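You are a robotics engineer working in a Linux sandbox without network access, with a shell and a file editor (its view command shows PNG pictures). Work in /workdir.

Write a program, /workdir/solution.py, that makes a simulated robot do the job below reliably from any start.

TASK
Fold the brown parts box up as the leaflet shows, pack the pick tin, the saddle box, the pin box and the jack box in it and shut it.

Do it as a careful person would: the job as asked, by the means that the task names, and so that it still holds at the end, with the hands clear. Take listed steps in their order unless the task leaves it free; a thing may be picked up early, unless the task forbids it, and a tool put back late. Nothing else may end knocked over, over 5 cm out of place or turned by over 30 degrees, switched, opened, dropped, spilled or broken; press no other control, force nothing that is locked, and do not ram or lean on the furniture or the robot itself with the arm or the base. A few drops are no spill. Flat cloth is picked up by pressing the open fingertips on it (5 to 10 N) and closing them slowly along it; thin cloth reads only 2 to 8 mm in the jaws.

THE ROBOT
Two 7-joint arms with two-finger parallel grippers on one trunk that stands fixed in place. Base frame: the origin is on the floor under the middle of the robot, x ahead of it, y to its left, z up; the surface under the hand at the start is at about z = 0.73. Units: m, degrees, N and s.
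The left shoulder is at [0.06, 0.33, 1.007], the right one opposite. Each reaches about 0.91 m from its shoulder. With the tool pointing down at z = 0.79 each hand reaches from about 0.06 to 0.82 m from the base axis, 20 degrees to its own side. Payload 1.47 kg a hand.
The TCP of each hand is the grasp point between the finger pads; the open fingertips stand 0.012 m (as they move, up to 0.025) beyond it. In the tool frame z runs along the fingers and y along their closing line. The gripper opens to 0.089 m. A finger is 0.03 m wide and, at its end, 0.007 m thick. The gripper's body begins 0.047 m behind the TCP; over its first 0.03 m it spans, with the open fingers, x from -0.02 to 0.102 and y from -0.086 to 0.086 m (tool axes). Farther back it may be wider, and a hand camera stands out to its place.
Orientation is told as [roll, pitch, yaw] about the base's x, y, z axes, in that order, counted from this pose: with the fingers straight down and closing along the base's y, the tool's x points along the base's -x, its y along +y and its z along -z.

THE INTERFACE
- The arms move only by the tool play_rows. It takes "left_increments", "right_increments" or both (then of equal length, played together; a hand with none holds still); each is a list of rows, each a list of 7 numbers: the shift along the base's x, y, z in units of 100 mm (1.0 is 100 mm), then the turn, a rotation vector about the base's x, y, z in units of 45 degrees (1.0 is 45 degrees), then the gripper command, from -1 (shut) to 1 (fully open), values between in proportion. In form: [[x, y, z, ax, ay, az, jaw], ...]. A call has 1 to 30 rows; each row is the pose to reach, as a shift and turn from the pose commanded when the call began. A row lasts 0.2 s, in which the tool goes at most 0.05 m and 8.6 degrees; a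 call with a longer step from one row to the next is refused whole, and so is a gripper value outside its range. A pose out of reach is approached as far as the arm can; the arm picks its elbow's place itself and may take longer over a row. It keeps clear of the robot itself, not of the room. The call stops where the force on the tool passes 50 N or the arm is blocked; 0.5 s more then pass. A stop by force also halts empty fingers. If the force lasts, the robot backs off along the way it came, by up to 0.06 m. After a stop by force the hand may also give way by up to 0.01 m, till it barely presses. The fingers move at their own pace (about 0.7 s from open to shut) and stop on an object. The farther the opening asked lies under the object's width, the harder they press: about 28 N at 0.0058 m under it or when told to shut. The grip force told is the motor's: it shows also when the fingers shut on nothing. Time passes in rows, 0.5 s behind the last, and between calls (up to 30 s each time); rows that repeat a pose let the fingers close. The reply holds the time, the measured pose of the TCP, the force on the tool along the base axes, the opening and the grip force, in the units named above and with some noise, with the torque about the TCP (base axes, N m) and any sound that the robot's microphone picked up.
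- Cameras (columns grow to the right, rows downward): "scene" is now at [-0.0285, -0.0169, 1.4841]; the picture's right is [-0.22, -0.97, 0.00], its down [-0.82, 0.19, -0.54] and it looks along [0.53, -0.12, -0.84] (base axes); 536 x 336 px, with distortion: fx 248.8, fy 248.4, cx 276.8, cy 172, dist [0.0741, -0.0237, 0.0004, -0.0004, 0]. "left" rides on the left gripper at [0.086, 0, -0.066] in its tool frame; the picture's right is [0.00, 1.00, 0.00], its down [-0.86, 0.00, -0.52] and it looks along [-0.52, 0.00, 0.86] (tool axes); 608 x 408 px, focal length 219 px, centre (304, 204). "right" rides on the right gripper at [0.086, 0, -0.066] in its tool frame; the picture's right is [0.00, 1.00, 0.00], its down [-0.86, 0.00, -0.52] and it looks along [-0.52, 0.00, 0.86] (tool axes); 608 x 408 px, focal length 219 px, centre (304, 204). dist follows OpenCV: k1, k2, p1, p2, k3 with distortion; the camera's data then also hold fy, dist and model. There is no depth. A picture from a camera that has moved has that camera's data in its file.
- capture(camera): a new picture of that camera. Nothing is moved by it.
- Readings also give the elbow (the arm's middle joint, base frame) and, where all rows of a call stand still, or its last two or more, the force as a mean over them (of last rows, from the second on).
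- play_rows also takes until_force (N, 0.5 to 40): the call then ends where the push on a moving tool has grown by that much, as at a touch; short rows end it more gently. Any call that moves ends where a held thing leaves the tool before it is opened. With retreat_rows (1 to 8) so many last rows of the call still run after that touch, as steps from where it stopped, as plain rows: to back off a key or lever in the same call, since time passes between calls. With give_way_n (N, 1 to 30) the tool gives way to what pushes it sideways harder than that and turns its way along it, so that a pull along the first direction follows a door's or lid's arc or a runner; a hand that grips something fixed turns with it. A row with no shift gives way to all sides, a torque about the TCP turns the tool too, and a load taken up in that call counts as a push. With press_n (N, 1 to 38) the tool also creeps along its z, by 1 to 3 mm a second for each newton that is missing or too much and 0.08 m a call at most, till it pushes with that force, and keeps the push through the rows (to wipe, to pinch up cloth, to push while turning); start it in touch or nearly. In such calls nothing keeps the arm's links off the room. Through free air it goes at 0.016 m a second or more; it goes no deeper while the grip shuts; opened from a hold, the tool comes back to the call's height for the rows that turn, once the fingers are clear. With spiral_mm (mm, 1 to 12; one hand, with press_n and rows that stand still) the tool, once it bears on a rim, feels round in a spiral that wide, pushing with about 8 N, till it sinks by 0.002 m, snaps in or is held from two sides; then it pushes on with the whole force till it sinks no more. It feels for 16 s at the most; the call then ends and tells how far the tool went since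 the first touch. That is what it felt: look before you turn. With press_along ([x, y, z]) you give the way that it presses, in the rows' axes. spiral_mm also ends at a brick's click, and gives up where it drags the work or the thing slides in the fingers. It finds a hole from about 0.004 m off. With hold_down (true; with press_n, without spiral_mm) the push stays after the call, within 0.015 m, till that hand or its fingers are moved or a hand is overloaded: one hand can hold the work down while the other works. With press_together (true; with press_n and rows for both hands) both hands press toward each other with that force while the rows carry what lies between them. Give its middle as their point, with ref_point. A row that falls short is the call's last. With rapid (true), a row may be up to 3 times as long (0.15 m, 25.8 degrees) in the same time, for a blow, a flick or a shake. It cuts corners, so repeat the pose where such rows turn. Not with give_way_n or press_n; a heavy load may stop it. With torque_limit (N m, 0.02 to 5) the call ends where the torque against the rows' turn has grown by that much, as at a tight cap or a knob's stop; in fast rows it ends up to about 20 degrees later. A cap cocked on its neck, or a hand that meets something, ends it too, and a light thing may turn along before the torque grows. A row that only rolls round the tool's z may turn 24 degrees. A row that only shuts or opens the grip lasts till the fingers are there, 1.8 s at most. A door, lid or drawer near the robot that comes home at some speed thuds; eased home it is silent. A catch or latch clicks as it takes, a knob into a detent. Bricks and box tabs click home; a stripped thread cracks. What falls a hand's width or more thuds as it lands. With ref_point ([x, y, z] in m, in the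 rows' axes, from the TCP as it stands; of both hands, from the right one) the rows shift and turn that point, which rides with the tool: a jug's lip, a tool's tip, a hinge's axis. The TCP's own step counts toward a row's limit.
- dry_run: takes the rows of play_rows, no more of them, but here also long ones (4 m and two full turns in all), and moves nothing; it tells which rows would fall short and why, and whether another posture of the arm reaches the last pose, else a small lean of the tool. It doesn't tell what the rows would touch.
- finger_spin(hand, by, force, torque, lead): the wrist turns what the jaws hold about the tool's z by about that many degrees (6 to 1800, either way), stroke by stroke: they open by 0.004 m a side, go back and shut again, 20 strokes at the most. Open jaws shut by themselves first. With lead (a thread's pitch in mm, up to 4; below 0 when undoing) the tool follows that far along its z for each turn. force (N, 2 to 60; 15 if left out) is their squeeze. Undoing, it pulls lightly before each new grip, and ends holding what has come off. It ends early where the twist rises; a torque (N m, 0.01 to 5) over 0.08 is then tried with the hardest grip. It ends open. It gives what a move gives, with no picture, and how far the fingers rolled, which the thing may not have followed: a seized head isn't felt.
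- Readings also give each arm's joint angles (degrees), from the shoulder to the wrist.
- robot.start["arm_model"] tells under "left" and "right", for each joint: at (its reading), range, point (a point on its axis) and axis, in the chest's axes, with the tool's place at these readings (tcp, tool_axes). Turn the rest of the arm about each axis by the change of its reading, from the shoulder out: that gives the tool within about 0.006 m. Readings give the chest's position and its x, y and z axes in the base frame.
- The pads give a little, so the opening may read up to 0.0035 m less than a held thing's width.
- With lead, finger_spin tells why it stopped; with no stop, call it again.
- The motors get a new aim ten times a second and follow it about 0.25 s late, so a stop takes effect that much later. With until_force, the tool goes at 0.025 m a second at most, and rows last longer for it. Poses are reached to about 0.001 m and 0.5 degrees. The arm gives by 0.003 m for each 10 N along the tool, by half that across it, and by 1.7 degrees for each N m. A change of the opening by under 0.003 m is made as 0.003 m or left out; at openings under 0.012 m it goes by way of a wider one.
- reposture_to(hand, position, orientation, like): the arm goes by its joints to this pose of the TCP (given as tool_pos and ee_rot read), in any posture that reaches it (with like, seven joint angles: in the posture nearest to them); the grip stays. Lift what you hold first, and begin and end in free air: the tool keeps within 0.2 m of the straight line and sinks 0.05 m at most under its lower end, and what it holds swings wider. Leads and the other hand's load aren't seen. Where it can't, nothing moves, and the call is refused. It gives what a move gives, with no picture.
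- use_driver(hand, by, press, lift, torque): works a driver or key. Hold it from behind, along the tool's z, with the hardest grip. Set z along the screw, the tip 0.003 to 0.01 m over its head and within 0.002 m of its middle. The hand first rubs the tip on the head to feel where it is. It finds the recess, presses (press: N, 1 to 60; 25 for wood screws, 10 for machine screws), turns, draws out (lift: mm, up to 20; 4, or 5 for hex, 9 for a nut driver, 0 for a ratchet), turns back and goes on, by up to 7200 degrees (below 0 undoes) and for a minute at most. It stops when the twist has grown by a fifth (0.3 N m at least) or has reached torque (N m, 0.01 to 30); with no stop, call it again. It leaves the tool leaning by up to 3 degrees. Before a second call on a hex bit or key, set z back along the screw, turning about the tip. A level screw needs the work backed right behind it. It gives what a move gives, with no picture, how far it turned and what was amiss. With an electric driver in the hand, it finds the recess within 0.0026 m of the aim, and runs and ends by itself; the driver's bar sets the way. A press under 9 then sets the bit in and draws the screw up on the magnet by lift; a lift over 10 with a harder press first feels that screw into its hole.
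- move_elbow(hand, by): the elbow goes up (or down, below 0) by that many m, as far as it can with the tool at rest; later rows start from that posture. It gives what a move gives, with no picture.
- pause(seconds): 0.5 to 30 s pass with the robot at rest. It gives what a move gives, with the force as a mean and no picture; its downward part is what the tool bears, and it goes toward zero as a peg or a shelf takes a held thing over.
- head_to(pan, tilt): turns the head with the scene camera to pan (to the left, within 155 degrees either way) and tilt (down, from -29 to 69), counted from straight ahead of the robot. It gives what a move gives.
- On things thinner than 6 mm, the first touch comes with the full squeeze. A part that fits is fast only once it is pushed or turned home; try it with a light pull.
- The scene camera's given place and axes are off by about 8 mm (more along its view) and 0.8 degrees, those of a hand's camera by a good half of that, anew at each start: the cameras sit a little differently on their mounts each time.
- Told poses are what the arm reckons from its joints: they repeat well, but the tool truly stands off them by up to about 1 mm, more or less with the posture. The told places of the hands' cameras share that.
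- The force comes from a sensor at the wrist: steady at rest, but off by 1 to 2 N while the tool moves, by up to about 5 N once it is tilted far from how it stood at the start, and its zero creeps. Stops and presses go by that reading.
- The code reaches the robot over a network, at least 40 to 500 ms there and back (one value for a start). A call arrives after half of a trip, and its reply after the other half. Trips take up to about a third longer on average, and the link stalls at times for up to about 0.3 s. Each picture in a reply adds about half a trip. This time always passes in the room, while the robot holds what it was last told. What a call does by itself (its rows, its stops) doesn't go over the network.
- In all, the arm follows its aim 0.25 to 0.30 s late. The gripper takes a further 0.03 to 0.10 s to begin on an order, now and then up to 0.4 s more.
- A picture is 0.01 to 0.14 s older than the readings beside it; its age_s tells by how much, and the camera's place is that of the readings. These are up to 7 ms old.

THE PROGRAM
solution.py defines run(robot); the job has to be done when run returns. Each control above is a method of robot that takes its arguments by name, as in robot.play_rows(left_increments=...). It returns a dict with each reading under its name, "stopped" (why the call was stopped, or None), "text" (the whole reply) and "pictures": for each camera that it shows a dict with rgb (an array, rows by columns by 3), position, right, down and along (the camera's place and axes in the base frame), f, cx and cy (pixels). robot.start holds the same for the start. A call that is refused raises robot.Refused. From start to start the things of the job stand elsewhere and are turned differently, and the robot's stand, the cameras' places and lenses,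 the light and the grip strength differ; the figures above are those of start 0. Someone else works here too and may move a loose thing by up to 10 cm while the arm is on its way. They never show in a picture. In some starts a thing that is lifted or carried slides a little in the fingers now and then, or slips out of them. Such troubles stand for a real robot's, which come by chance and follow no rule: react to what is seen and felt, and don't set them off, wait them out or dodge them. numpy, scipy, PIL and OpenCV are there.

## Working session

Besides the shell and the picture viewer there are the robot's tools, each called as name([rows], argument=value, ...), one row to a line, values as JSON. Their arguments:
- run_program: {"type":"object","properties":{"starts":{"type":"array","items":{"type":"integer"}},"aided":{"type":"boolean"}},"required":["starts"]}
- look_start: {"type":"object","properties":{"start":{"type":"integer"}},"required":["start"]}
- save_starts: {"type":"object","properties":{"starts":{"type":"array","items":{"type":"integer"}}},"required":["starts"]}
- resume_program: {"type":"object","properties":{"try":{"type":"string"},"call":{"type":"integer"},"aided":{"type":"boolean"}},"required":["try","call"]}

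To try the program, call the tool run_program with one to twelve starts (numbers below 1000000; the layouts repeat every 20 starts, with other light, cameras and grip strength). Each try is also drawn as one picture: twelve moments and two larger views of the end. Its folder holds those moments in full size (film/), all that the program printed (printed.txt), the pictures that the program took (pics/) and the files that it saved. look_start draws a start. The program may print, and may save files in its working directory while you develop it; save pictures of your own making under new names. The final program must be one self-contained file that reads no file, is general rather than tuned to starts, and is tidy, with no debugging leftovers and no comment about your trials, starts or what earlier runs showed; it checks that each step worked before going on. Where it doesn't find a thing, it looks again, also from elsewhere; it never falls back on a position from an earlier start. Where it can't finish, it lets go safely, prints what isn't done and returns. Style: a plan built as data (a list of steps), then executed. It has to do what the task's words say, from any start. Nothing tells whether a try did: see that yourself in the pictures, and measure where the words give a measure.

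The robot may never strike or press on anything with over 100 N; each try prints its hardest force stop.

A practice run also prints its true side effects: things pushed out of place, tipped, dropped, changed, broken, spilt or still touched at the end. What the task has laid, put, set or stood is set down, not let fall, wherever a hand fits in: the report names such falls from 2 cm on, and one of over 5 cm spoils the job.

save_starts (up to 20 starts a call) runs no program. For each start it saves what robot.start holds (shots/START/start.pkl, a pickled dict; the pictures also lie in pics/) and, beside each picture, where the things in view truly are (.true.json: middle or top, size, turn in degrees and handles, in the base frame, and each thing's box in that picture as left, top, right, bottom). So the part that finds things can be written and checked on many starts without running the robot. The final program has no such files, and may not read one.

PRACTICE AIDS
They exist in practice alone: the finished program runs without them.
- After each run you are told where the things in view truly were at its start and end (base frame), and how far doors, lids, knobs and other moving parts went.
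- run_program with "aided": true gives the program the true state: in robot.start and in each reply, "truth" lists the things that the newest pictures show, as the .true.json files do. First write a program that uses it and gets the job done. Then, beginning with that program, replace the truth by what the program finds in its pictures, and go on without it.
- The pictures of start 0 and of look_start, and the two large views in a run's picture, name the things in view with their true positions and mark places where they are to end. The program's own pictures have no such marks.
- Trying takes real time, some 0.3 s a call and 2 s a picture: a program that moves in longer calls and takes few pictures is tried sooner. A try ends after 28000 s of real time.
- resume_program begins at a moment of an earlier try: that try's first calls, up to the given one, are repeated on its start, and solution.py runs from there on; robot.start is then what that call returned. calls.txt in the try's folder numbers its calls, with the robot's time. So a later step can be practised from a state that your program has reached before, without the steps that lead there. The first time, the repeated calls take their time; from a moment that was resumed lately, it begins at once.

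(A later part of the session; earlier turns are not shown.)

View /workdir/v/a.png

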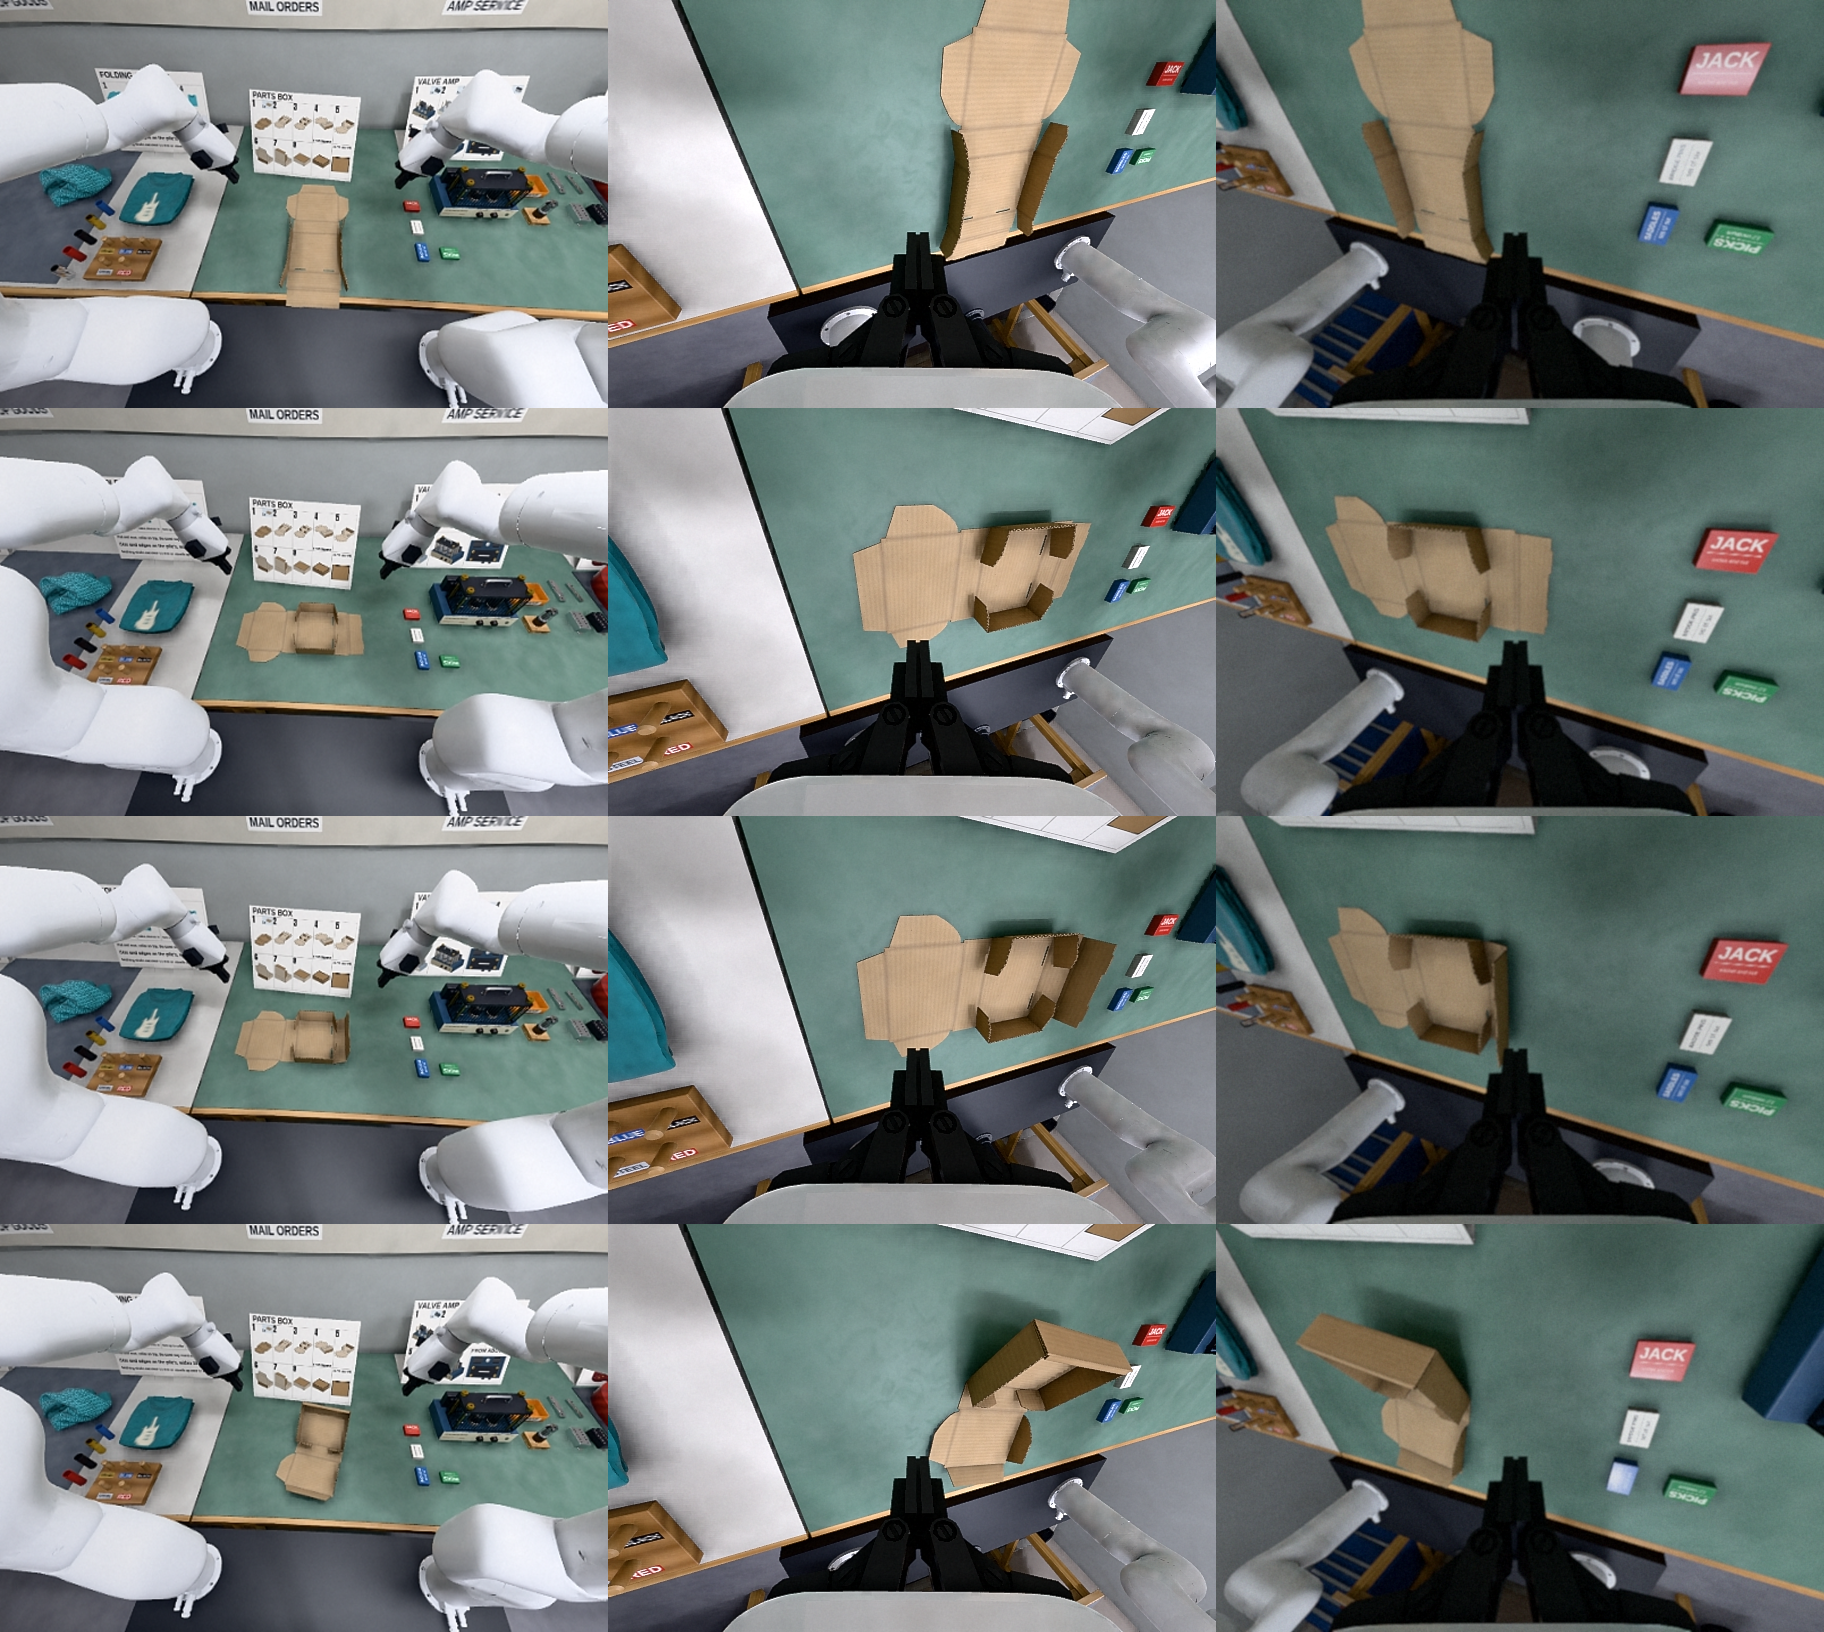

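```bash
cd /workdir && wc -l src/*.py && cat src/head.py src/vision.py src/aided.py src/log.py && cat mk.sh dv.py
```

```text
   11 src/aided.py
   31 src/head.py
  643 src/job.py
   78 src/log.py
  293 src/motion.py
   97 src/vision.py
 1153 total
"""Folds the parts box as its leaflet shows, packs the four parts and shuts the lid.

The job is the list PLAN at the end of this file. Each step has a test, made on what the cameras and the
fingers report, and is repeated until that test holds. Points in the base frame are in m; points in a Frame
or at a Hinge are in mm; angles are in degrees.
"""
import re
from collections import namedtuple

import cv2
import numpy as np
from scipy.spatial.transform import Rotation as Rot

MM = 1e-3
TABLE = 0.73
LEFT, RIGHT = "left", "right"
HANDS = (LEFT, RIGHT)
SIGN = {LEFT: 1, RIGHT: -1}
OTHER = {LEFT: RIGHT, RIGHT: LEFT}
UP = np.array([0.0, 0.0, 1.0])
DOWN = np.diag([-1.0, 1.0, -1.0])
FULL = 0.0889

# Length, width and height of each part, and its place in the box.
PARTS = {"saddle box": (58, 34, 17), "pin box": (52, 36, 16), "pick tin": (56, 38, 16), "jack box": (54, 40, 18)}
SLOTS = {"saddle box": (-36, 28), "pin box": (38, 28), "pick tin": (37, -22), "jack box": (-38, -22)}


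class Trouble(Exception):
    """Something did not go as planned; the step is begun again after a new look."""


# ---------------------------------------------------------------- the things

class Box(Frame):
    """The parts box: the place of its floor, the angle of each crease, and how far the tray is tipped back."""

    def __init__(self, x, y, yaw, angles):
        super().__init__(x, y, yaw)
        self.angles = dict(angles)

    def __getitem__(self, name):
        return self.angles.get(name, 0.0)

    @property
    def tipped(self):
        return self["tray"] > 20

    def outline(self):
        """Corner points that span the box, in its own frame."""
        front = -75 if self["front wall"] > 60 else -175
        return np.array([(x * s, y, 0) for s in (-1, 1) for x, y in ((83, front), (125, max(front, -125)), (123, 222), (70, 287))])


class Part(Frame):
    def __init__(self, x, y, yaw, size):
        super().__init__(x, y, yaw)
        self.size = size


# ---------------------------------------------------------------- the cameras

class View:
    """One picture, with its camera's place."""

    def __init__(self, camera, picture):
        self.camera, self.picture = camera, picture
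        self.position = np.array(picture["position"], float)
        self.axes = np.array([picture["right"], picture["down"], picture["along"]], float)
        self.rgb = np.asarray(picture["rgb"], np.float32)
        smooth = np.log(cv2.GaussianBlur(self.rgb, (0, 0), 0.8) + 2)
        tint = smooth[..., [0, 2]] - smooth[..., [1]]
        greenish = (tint[..., 0] < -0.12) & (tint[..., 1] < 0.02) & (smooth[..., 1] > 4)
        self.tint = tint - np.median(tint[greenish], axis=0)
        self.light = smooth[..., 1] - np.median(smooth[..., 1][greenish])
        self.mat = (np.linalg.norm(self.tint, axis=2) < 0.11) & (self.light > -1)
        self.card = (np.linalg.norm(self.tint - (0.44, -0.18), axis=2) < 0.16) & (self.light > -1)

    def project(self, points):
        local = (points - self.position) @ self.axes.T
        x, y = (local[..., k] / np.maximum(local[..., 2], 1e-3) for k in (0, 1))
        if self.picture.get("dist") is not None:
            k1, k2, p1, p2, k3 = self.picture["dist"]
            r2 = x * x + y * y
            r2c = np.minimum(r2, 2.5)
            scale = 1 + r2c * (k1 + r2c * (k2 + r2c * k3))
            x, y = x * scale + 2 * p1 * x * y + p2 * (r2 + 2 * x * x), y * scale + p1 * (r2 + 2 * y * y) + 2 * p2 * x * y
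        p = self.picture
        return np.stack([p["f"] * x + p["cx"] - 0.5, p.get("fy", p["f"]) * y + p["cy"] - 0.5], -1)

    @staticmethod
    def sample(image, pixels):
        flat = np.clip(pixels, -1e4, 1e4).astype(np.float32)
        return cv2.remap(image.astype(np.float32), flat[..., 0], flat[..., 1], cv2.INTER_LINEAR)


class Mat:
    """The free part of the green mat: its near edge, its far end at the leaflet, and the room round each place."""

    STEP, X, Y = 0.005, np.arange(0.1, 1.0, 0.005), np.arange(-0.7, 0.6, 0.005)

    def __init__(self, views, box, parts):
        grid = np.stack(np.meshgrid(self.X, self.Y, [TABLE], indexing="ij"), -1)[:, :, 0]
        mat = np.any([v.sample(v.mat, v.project(grid)) > 0.5 for v in views], axis=0)
        mat = cv2.morphologyEx(mat.astype(np.uint8), cv2.MORPH_OPEN, np.ones((5, 5), np.uint8)) > 0
        middle = np.abs(self.Y + 0.2) < 0.2
        self.near = self.X[np.argmax(mat[:, middle].mean(axis=1) > 0.3)]
        local = box.local(grid)
        free = mat | (grid[..., 0] < self.near + 0.02) | ((np.abs(local[..., 0]) < 150) & (np.abs(local[..., 1] - 56) < 245))
        for part in parts:
            free |= np.linalg.norm(grid[..., :2] - part.origin[:2] - (0.007, 0), axis=2) < 0.055
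        taken = cv2.morphologyEx((~free).astype(np.uint8), cv2.MORPH_OPEN, np.ones((9, 9), np.uint8))
        self.distances = cv2.distanceTransform(1 - taken, cv2.DIST_L2, 5) * self.STEP
        ahead = taken[:, np.abs(self.Y - 0.02) < 0.2].any(axis=1) & (self.X > self.near + 0.3)
        self.far = self.X[np.argmax(ahead)] if ahead.any() else self.X[-1]

    def room(self, point):
        """The distance (m) from a point to the nearest thing that stands on or beside the mat."""
        return self.distances[np.abs(self.X - point[0]).argmin(), np.abs(self.Y - point[1]).argmin()]


class Eyes:
    def __init__(self, robot):
        self.robot = robot

    def view(self, camera):
        return View(camera, self.robot.capture(camera=camera)["pictures"][camera])

def find_box(self,views,old,bent=()):
    b=true_box(views,old)
    if b is None: raise Trouble('no box in sight')
    record('box',views,old=plain(old),true=plain(b),bent=bent); log('LOOK',ST['step'],'|',state(b)); return b
def find_part(self,views,name,box):
    p=true_part(views,name); record('part',views,name=name,box=plain(box)); return p
def calibrate(self,views,box):
    b=true_box(views,box); record('cal',views,true=plain(b)); return b
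def moved(self,before,now,box):
    b=true_box([now],box); m=b is not None and (b.distance(box)>4 or abs(wrap(b.yaw-box.yaw))>2.5); record('moved',[before,now],moved=m,box=plain(box)); return m
Eyes.find_box,Eyes.find_part,Eyes.calibrate,Eyes.moved=find_box,find_part,calibrate,moved


# ================================================================ development only
import pickle, time
np.set_printoptions(precision=1, suppress=True, linewidth=200)
SH={'left side':'LS','right side':'RS','left front ear':'LFE','right front ear':'RFE','left back ear':'LBE','right back ear':'RBE','front wall':'FW','wall top':'WT','inner wall':'IW','back wall':'BW','lid':'LID','left lid wing':'LW','right lid wing':'RW','lid flap':'FL','tray':'TR'}
LOG=open('log.txt','w'); REC=[]; KNOWN={}; ST={'n':0,'t':0,'step':'','job':None}
def log(*a): print(*a,file=LOG,flush=True)
class Logged:
    def __init__(s,robot): s.r=robot; s.start=robot.start; s.Refused=robot.Refused
    def __getattr__(s,n):
        def call(**k):
            r=getattr(s.r,n)(**k); ST['n']+=1
            if n=='dry_run': return r
            ST['t']=r.get('time_s',ST['t']); ST['reply']=r
            T=things(r); ch={k:T[k]['now'] for k in SH if k in T and abs(T[k]['now']-KNOWN.get(k,0))>1.5}; KNOWN.update({k:T[k]['now'] for k in SH if k in T})
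            if n not in ('capture','dry_run'):
                import inspect
                where='/'.join(f'{f.function}' for f in inspect.stack()[1:7][::-1] if f.function not in ('play','move','carry_out','run','_co','carry'))
                log(f"#{ST['n']} {r.get('time_s')} {where} {[a for a in k if 'incr' not in a] or ''} {r.get('stopped') or ''} "+' '.join(f"\n     {h[0]} q={np.round(r[h+'_joint angles']).astype(int).tolist()} p={np.round(np.array(r[h+'_tool_pos'])*1e3,1).tolist()} f={r[h+'_ft_force']} o={r[h+'_opening']*1e3:.1f}" for h in HANDS if h+'_increments' in k or k.get('hand')==h or n=='pause' or 'limit' in str(r.get('stopped')))+' '+str({a:v for a,v in r.items() if not any(w in a for w in ('left_','right_','time_s','chest','head','text','pictures','truth','stopped','joints allow'))} or ''))
            if 'heard' in r.get('text',''): log('     HEARD',re.findall(r'heard:.*',r['text']),n)
            if ch: log('     T '+' '.join(f'{SH[k]}={v:.0f}' for k,v in ch.items()),[round(c*1e3) for c in T['brown parts box']['centre']]+[T['brown parts box']['yaw'],T['brown parts box']['tilt']] if 'brown parts box' in T else '')
            return r
        return call
def things(r):
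    t=r.get('truth') or []
    return {x['name'].replace('brown parts box ',''):x for x in (t['things'] if isinstance(t,dict) else t) if x['name'].startswith('brown parts') or x['name'] in PARTS}
_view=Eyes.view
def view(self,camera):
    v=_view(self,camera); v.truth=things(ST['reply']); v.call=ST['n']; return v
Eyes.view=view
def true_box(views,old):
    T={}
    for v in views: T.update(v.truth)
    if 'brown parts box' not in T: return None
    b=T['brown parts box']; ang=dict(old.angles) if old else {}; ang.update(KNOWN)
    ang.update({k:T[k]['now'] for k in SH if k in T}); ang['tray']=b['tilt']
    flat={'left side':(-86.5,0),'right side':(86.5,0),'back wall':(0,69.1),'front wall':(0,-69.1)}
    lid={'back wall':(0,69.1),'lid':(0,118),'left lid wing':(-82,182),'right lid wing':(82,182),'lid flap':(0,246)}
    P=lid if b['tilt']>10 else {**flat,**lid} if abs(ang.get('back wall',0))+abs(ang.get('lid',0))<3 else flat
    pts=[(v,T[k]['pivot'][:2]) for k,v in P.items() if k in T]+([((0,0),b['centre'][:2])] if b['tilt']<=10 else [])
    if not pts: pts=[((0,69.1-69.1*unit(b['tilt'])[0]),b['centre'][:2])]
    a=np.array([p[0] for p in pts])*MM; c=np.array([p[1] for p in pts]); am,cm=a.mean(0),c.mean(0); H=(a-am).T@(c-cm); yaw=b['yaw']
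    if len(pts)>2: yaw+=np.clip(wrap(np.degrees(np.arctan2(H[0,1]-H[1,0],H[0,0]+H[1,1]))-yaw),-.5,.5)
    return Box(*(cm-rot('z',yaw)[:2,:2]@am),yaw,ang)
def true_part(views,name):
    for v in views:
        if name in v.truth:
            t=v.truth[name]
            if t['tilt']>10: log('TILTED',t)
            return Part(*t['centre'][:2],t['yaw'],PARTS[name])
def record(kind,views,**more):
    REC.append(dict(kind=kind,step=ST['step'],calls=[(v.call,v.camera) for v in views],truth=[v.truth for v in views],**more)); pickle.dump(REC,open('rec.pkl','wb'))
def plain(b): return b and (b.origin[0],b.origin[1],b.yaw,dict(b.angles))
SEEN={}
def state(b):
    now={SH[k]:round(v) for k,v in b.angles.items() if k in SH and abs(v-SEEN.get(SH[k],0))>2.5}; SEEN.update(now)
    return f"({b.origin[0]*1e3:.0f},{b.origin[1]*1e3:.0f},{b.yaw:.0f}) "+' '.join(f'{k}={v}' for k,v in now.items())
_co=Job.carry_out
def carry(self,step):
    ST['step']=step.name; ST['job']=self; log(f"== {step.name} (after call {ST['n']})")
    pickle.dump(dict(box=plain(self.box),mat=self.mat and self.mat.__dict__,clicks=self.arms.clicks,bends=self.wing_bends,call=ST['n'],eyes={k:v for k,v in self.eyes.__dict__.items() if k!='robot'}),open(f'step{PLAN.index(step):02d}.pkl','wb'))
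    ok=_co(self,step)
    if step is PLAN[0] and ok: log(f'mat {self.mat.near:.3f} {self.mat.far:.3f}')
    return ok
Job.carry_out=carry
_run=run
def run(robot):
    robot=Logged(robot)
    if RESUME:
        d=pickle.load(open(f'/workdir/runs/{RESUME[0]}/step{RESUME[1]:02d}.pkl','rb')); job=Job(robot); ST['n']=d['call']
        job.box=Box(*d['box']); job.mat=Mat.__new__(Mat); job.mat.__dict__.update(d['mat']); job.arms.clicks=d.get('clicks',0); job.wing_bends=d['bends']; job.eyes.__dict__.update(d['eyes']); job.look()
        for step in PLAN[RESUME[1]:STOP]:
            if not job.carry_out(step): print('FAILED',step.name); break
    else:
        if STOP: del PLAN[STOP:]
        _run(robot)
    print('sim',round(ST['t']),'calls',ST['n'])
#!/bin/bash
# mk.sh aided|log|final [STOP] [RESUME run] [RESUME step]
cd /workdir; cat src/head.py src/motion.py src/vision.py src/job.py > solution.py
if [ "$1" != final ]; then cat src/log.py >> solution.py; echo "STOP=${2:-None}; RESUME=$([ -n "$3" ] && echo "('$3',$4)" || echo None)" >> solution.py; fi
if [ "$1" = aided ]; then cat src/aided.py >> solution.py; fi
if [ "$1" != final ] && [ -f exp.py ]; then cat exp.py >> solution.py; fi
python3 -m py_compile solution.py
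"offline helpers"
import sys,pickle,json,glob,types,os,time,numpy as np,cv2
np.set_printoptions(precision=1,suppress=True,linewidth=200)
S=types.ModuleType('S'); exec(compile(''.join(open(f'/workdir/src/{n}.py').read() for n in ('head','motion','vision','job')),'S','exec'),S.__dict__)
class Run:
    def __init__(s,name):
        s.name=name=str(name); s.dir='/workdir/runs/'+name if '_' in name else glob.glob(f'/workdir/runs/{int(name):03d}_*')[0]; s.rec=pickle.load(open(s.dir+'/rec.pkl','rb'))
        calls=[int(l.split()[0]) for l in open(s.dir+'/calls.txt') if l.split() and l.split()[-1]=='capture']
        files=sorted((f for f in glob.glob(s.dir+'/pics/*.png') if not os.path.basename(f).startswith('000')),key=lambda f:int(os.path.basename(f).split('_')[0]))
        s.files=dict(zip(calls[::-1],files[::-1])); s.cache={}
    def picture(s,call):
        f=s.files[call]; p=json.load(open(f[:-4]+'.json')); p['rgb']=cv2.imread(f)[...,::-1].copy(); return p
    def view(s,call,cam,eyes=None):
        assert s.files[call].endswith(cam+'.png'),(call,cam,s.files[call])
        return S.View(cam,s.picture(call),*([eyes.mounts[cam]] if eyes else []))
    def views(s,r,eyes=None): return [s.view(*c,eyes) for c in r['calls']]
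    def find(s,step,kind='box',k=-1): return [r for r in s.rec if r['kind']==kind and r['step'].startswith(step)][k]
def sheet(ims,cols,out='/workdir/v/a.png',size=(608,408)):
    ims=[cv2.resize(i,size,interpolation=cv2.INTER_CUBIC) for i in ims]; ims+=[ims[0]*0]*(-len(ims)%cols)
    cv2.imwrite(out,np.vstack([np.hstack(ims[i:i+cols]) for i in range(0,len(ims),cols)]))
```

```bash
cd /workdir && cat src/motion.py
```

```text
# ---------------------------------------------------------------- geometry

def rot(axis, angle):
    return Rot.from_euler(axis, angle, degrees=True).as_matrix()


def unit(angle):
    return np.array([np.cos(np.radians(angle)), np.sin(np.radians(angle))])


def bearing(vector):
    return np.degrees(np.arctan2(vector[1], vector[0]))


def wrap(angle, period=360):
    return (angle + period / 2) % period - period / 2


def tool(yaw, lean=0, toward=0):
    """Axes of a tool that points down, is turned by yaw and leans its body toward a bearing."""
    return rot("z", toward) @ rot("y", lean) @ rot("z", yaw - toward) @ DOWN


def tip_length(gap):
    """How far the fingers' ends stand beyond the TCP at this opening."""
    return np.sqrt(0.055 ** 2 - (0.03547 - (FULL - gap) / 2) ** 2) - 0.03004


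class Pose:
    """A hand's pose: the point between the fingers' ends, the tool's axes and the opening."""

    def __init__(self, tip, axes, gap):
        self.tip, self.axes, self.gap = np.array(tip, float), np.array(axes, float), float(gap)

    @property
    def tcp(self):
        return self.tip - self.axes[:, 2] * tip_length(self.gap)

    def shifted(self, by):
        return Pose(self.tip + by, self.axes, self.gap)

    def backed(self, mm):
        return self.shifted(-mm * MM * self.axes[:, 2])

    def opened(self, mm):
        return Pose(self.tip, self.axes, min(mm * MM, FULL))

    def swung(self, point, axis, angle):
        turn = Rot.from_rotvec(np.radians(angle) * np.asarray(axis)).as_matrix()
        return Pose(point + turn @ (self.tip - point), turn @ self.axes, self.gap)

    def toward(self, other, part):
        turn = Rot.from_rotvec(part * Rot.from_matrix(other.axes @ self.axes.T).as_rotvec()).as_matrix()
        return Pose(self.tip + part * (other.tip - self.tip), turn @ self.axes, self.gap + part * (other.gap - self.gap))


class Frame:
    """A place and a turn on the table."""

    def __init__(self, x, y, yaw):
        self.origin, self.yaw, self.axes = np.array([x, y, TABLE]), yaw, rot("z", yaw)

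    def point(self, x, y, z=0):
        return self.origin + self.axes @ np.array([x, y, z]) * MM

    def local(self, point):
        return (point - self.origin) @ self.axes / MM

    def pose(self, x, y, z, axes, gap=0):
        return Pose(self.point(x, y, z), self.axes @ axes, min(gap * MM, FULL))

    def distance(self, other):
        return np.linalg.norm(self.origin - other.origin) / MM


class Hinge:
    """A crease as one hand works on it: d runs outward from the crease, z up from the table.

    The fingers close across the crease, and the hand leans outward.
    """

    def __init__(self, frame, at, outward, hand, flipped=False):
        self.origin, self.hand, self.sign = frame.point(*at), hand, SIGN[hand] * (-1 if flipped else 1)
        self.out = frame.axes @ np.r_[unit(outward), 0]

    def centred(self, d, z, lean, gap=0):
        """The pose with the middle between the fingers' ends at (d, z)."""
        cos, sin = unit(lean)
        along, across = -(sin * self.out + cos * UP), self.sign * (sin * UP - cos * self.out)
        return Pose(self.origin + (d * self.out + z * UP) * MM, np.c_[np.cross(across, along), across, along], gap * MM)

    def pose(self, d, z, lean, gap):
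        """The pose with the outer finger's end at (d, z)."""
        cos, sin = unit(lean)
        return self.centred(d - cos * gap / 2, z + sin * gap / 2, lean, gap)

    def spanning(self, inner, outer):
        """The pose with the two fingers' ends at these points."""
        span = np.subtract(inner, outer)
        return self.pose(*outer, 180 - bearing(span) % 360, np.hypot(*span))

    def under(self, angle, radius, lean, gap=24):
        """The outer finger bears the panel, raised to this angle, from below."""
        return self.pose(*(radius * unit(angle) + 1.5 * unit(angle - 90) + (0, 1.5)), lean, gap)

    def astride(self, angle, gap, radius=22):
        """The fingers lie along both faces of the panel, raised to this angle."""
        return self.centred(*(radius * unit(angle) + (0, 1.5)), 90 - angle, gap)

    def outer_finger(self, pose):
        """(d, z) of the outer finger's end in this pose."""
        end = (pose.tip - self.sign * pose.axes[:, 1] * pose.gap / 2 - self.origin) / MM
        return np.array([end @ self.out, end[2]])


# ---------------------------------------------------------------- the arms

class Chain:
    """One arm's kinematics, in the base frame."""

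    def __init__(self, model, chest, chest_axes):
        self.zero, self.limits = np.radians(model["at"]), np.radians(model["range"])
        self.points = chest + np.array(model["point"]) @ chest_axes
        self.spin = np.array(model["axis"]) @ chest_axes
        self.spin /= np.linalg.norm(self.spin, axis=1)[:, None]
        self.tcp = chest + np.array(model["tcp"]) @ chest_axes
        self.axes = Rot.from_matrix((np.array(model["tool_axes"]) @ chest_axes).T).as_matrix()
        self.shoulder = self.points[0]

    def forward(self, q):
        turns = Rot.from_rotvec(self.spin * (q - self.zero)[:, None]).as_matrix()
        r, t, points, spins = np.eye(3), np.zeros(3), [], []
        for turn, point, spin in zip(turns, self.points, self.spin):
            points.append(r @ point + t)
            spins.append(r @ spin)
            r, t = r @ turn, t + r @ (point - turn @ point)
        return r @ self.tcp + t, r @ self.axes, np.array(points), np.array(spins)

    def solve(self, pose, q, rest):
        """Joint angles near q that reach the pose, drawn toward the rest posture; None if there are none."""
        weight = np.array([0.3, 0.3, 1.0, 0.0, 0.3, 0.1, 0.02])
        for step in range(60):
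            tcp, axes, points, spins = self.forward(q)
            error = np.r_[pose.tcp - tcp, 0.3 * Rot.from_matrix(pose.axes @ axes.T).as_rotvec()]
            if step > 20 and np.linalg.norm(error) < 5e-4:
                return q
            jacobian = np.vstack([np.cross(spins, tcp - points).T, 0.3 * spins.T])
            inverse = jacobian.T @ np.linalg.inv(jacobian @ jacobian.T + 1e-4 * np.eye(6))
            change = inverse @ error + (step < 20) * 0.5 * (np.eye(7) - inverse @ jacobian) @ (weight * (rest - q))
            change *= min(1.0, 0.4 / (np.abs(change).max() + 1e-9))
            q = np.clip(q + change, self.limits[:, 0] + 0.1, self.limits[:, 1] - 0.1)
        return None

    def posture(self, pose):
        """Joint angles with the elbow up, the forearm unrolled and the last joint near its middle, or None."""
        wrist = pose.tcp - 0.25 * pose.axes[:, 2] - self.shoulder
        rest = np.radians([bearing(wrist) * self.spin[0, 2], 15, 0, 115, 0, 60, 0])
        found = [self.solve(pose, np.r_[rest[:6], roll], rest) for roll in (0, 2, -2)]
        found = [q for q in found if q is not None]
        weight = np.array([0.3, 0.3, 1, 0, 0.5, 0.1, 0.1])
        return np.degrees(min(found, key=lambda q: weight @ (q - rest) ** 2)) if found else None

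    def ease(self, pose):
        """How far (degrees) the posture for a pose is from a stretched or folded elbow and from a straight wrist."""
        q = self.posture(pose)
        return -90 if q is None else min(q[3] - 30, 176 - q[3], q[5] + 10)

    def reaches(self, pose):
        """Whether the pose is reached with the elbow still bent and room left in the last joint."""
        q = self.posture(pose)
        return q is not None and q[3] > 50 and abs(q[6]) < 155


class Arms:
    """Moves the hands through poses and keeps track of what they were last told."""

    def __init__(self, robot):
        self.robot, self.last, self.clicks = robot, robot.start, 0
        chest, chest_axes = np.array(self.last["chest position"]), np.array(self.last["chest axes"])
        self.chain = {h: Chain(self.last["arm_model"][h], chest, chest_axes) for h in HANDS}
        self.aim = {h: self.measured(h) for h in HANDS}

    def measured(self, hand, gap=None):
        axes = Rot.from_euler("xyz", self.last[hand + "_ee_rot"], degrees=True).as_matrix() @ DOWN
        gap = np.clip(self.last[hand + "_opening"], 0, FULL) if gap is None else gap
        return Pose(np.array(self.last[hand + "_tool_pos"]) + axes[:, 2] * tip_length(gap), axes, gap)

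    def force(self, hand):
        return np.array(self.last[hand + "_ft_force"])

    def opening(self, hand):
        return self.last[hand + "_opening"] / MM

    def note(self, reply):
        self.last = reply
        self.clicks += "".join(re.findall(r"heard:.*", reply["text"])).count("click")

    def pause(self, seconds):
        self.note(self.robot.pause(seconds=seconds))

    def settle(self, *hands):
        """Takes the measured poses as the aims, as the robot does after a stop."""
        for hand in hands:
            self.aim[hand] = self.measured(hand, self.aim[hand].gap)

    def rows(self, hand, poses):
        base = self.aim[hand]
        return [np.r_[(p.tcp - base.tcp) * 10, Rot.from_matrix(p.axes @ base.axes.T).as_rotvec(degrees=True) / 45,
                      np.clip(2 * p.gap / FULL - 1, -1, 1)].tolist() for p in poses]

    def play(self, poses, carrying=False, **options):
        """Plays one pose a row. Card that slides off a fingertip is no loss unless the hand is carrying it."""
        while len(next(iter(poses.values()))):
            part, poses = {h: p[:30] for h, p in poses.items()}, {h: p[30:] for h, p in poses.items()}
            self.note(self.robot.play_rows(**{h + "_increments": self.rows(h, p) for h, p in part.items()}, **options))
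            self.aim.update({h: p[-1] for h, p in part.items()})
            why = self.last["stopped"] or next((key for key in self.last if "out of reach" in key), None)
            if why or options:
                self.settle(*(HANDS if self.last["stopped"] else part))
            if why and (carrying or options or "left the tool" not in why):
                raise Trouble(why)
            if why:
                row = int(re.search(r"row (\d+)", why).group(1))
                rest = {h: p[min(row, len(p) - 1):] + poses[h] for h, p in part.items()}
                lead = self.between({h: [self.aim[h], p[0]] for h, p in rest.items()}, 0.1, 30)
                poses = {h: lead[h] + p[1:] for h, p in rest.items()}

    @staticmethod
    def between(ways, speed, turn):
        """Rows along the hands' waypoints, within a speed (m/s) and a rate of turn (degrees/s)."""
        poses = {h: [] for h in ways}
        for i in range(len(next(iter(ways.values()))) - 1):
            seconds = max(max(np.linalg.norm(b.tcp - a.tcp) / speed, np.linalg.norm(b.tip - a.tip) / speed,
                              np.degrees(Rot.from_matrix(b.axes @ a.axes.T).magnitude()) / turn, abs(b.gap - a.gap) / 0.1)
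                          for a, b in (w[i:i + 2] for w in ways.values()))
            count = int(np.ceil(seconds / 0.2 - 1e-6))
            for h, w in ways.items():
                poses[h] += [w[i].toward(w[i + 1], (k + 1) / count) for k in range(count)]
        return {h: p or [ways[h][-1]] for h, p in poses.items()}

    def move(self, ways, speed=0.2, turn=40, wait=0, rest=0, **options):
        """Moves each hand through its pose or list of poses, with still rows before (wait) and after (rest)."""
        ways = {h: w if isinstance(w, list) else [w] for h, w in ways.items()}
        poses = self.between({h: [self.aim[h]] + w for h, w in ways.items()}, speed, turn)
        self.play({h: [self.aim[h]] * wait + p + [p[-1]] * rest for h, p in poses.items()}, **options)

    def lower(self, hand, height):
        """Goes straight down to a height, or until the hand or its load touches something."""
        pose = self.aim[hand]
        poses = self.between({hand: [pose, pose.shifted((height - pose.tip[2]) * UP)]}, 0.025, 40)[hand][:30]
        self.note(self.robot.play_rows(**{hand + "_increments": self.rows(hand, poses)}, until_force=6))
        self.settle(*(HANDS if self.last["stopped"] else [hand]))

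    @staticmethod
    def turn_of(hand, axes):
        """The tool's turn about the vertical, counted within the range that this arm's wrist has."""
        _, _, z, w = Rot.from_matrix(axes @ DOWN).as_quat()
        middle = 130 * SIGN[hand]
        return middle + wrap(np.degrees(2 * np.arctan2(z, w)) - middle)

    def way(self, hand, pose, height):
        """Waypoints up to a height (mm), across with the wrist turning the way that it can, and down to the pose."""
        high = [Pose([*p.tip[:2], max(p.tip[2], TABLE + height * MM)], p.axes, p.gap) for p in (self.aim[hand], pose)]
        turns = [self.turn_of(hand, p.axes) for p in high]
        leans = [Pose(p.tip, p.axes @ DOWN @ rot("z", -t), p.gap) for p, t in zip(high, turns)]
        way = []
        for part in np.linspace(0, 1, 5):
            p = leans[0].toward(leans[1], part)
            way.append(Pose(p.tip, p.axes @ rot("z", np.interp(part, (0, 1), turns)) @ DOWN, p.gap))
        return way + [high[1].toward(pose, 0.85), pose]

    def go(self, poses, height=100, **options):
        self.move({h: self.way(h, p, height) for h, p in poses.items()}, speed=0.22, turn=42, **options)

    def could_go(self, hand, poses):
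        """Whether the robot expects to reach each of these poses in turn, from where the hand is now."""
        rows = self.rows(hand, self.way(hand, poses[0], 100) + poses[1:])
        return "fall short" not in self.robot.dry_run(**{hand + "_increments": rows})["text"]

    def straighten(self, hand, pose):
        """Brings the arm by its joints to the pose, in its usual posture, unless it stands so already."""
        like = self.chain[hand].posture(pose)
        if like is None or np.abs(like - self.last[hand + "_joint angles"]).max() < 12:
            return
        tcp = Pose(pose.tip, pose.axes, self.aim[hand].gap).tcp
        angles = Rot.from_matrix(pose.axes @ DOWN).as_euler("xyz", degrees=True)
        try:
            self.note(self.robot.reposture_to(hand=hand, position=tcp.tolist(), orientation=angles.tolist(), like=like.tolist()))
        except self.robot.Refused:
            return
        self.settle(hand)
```

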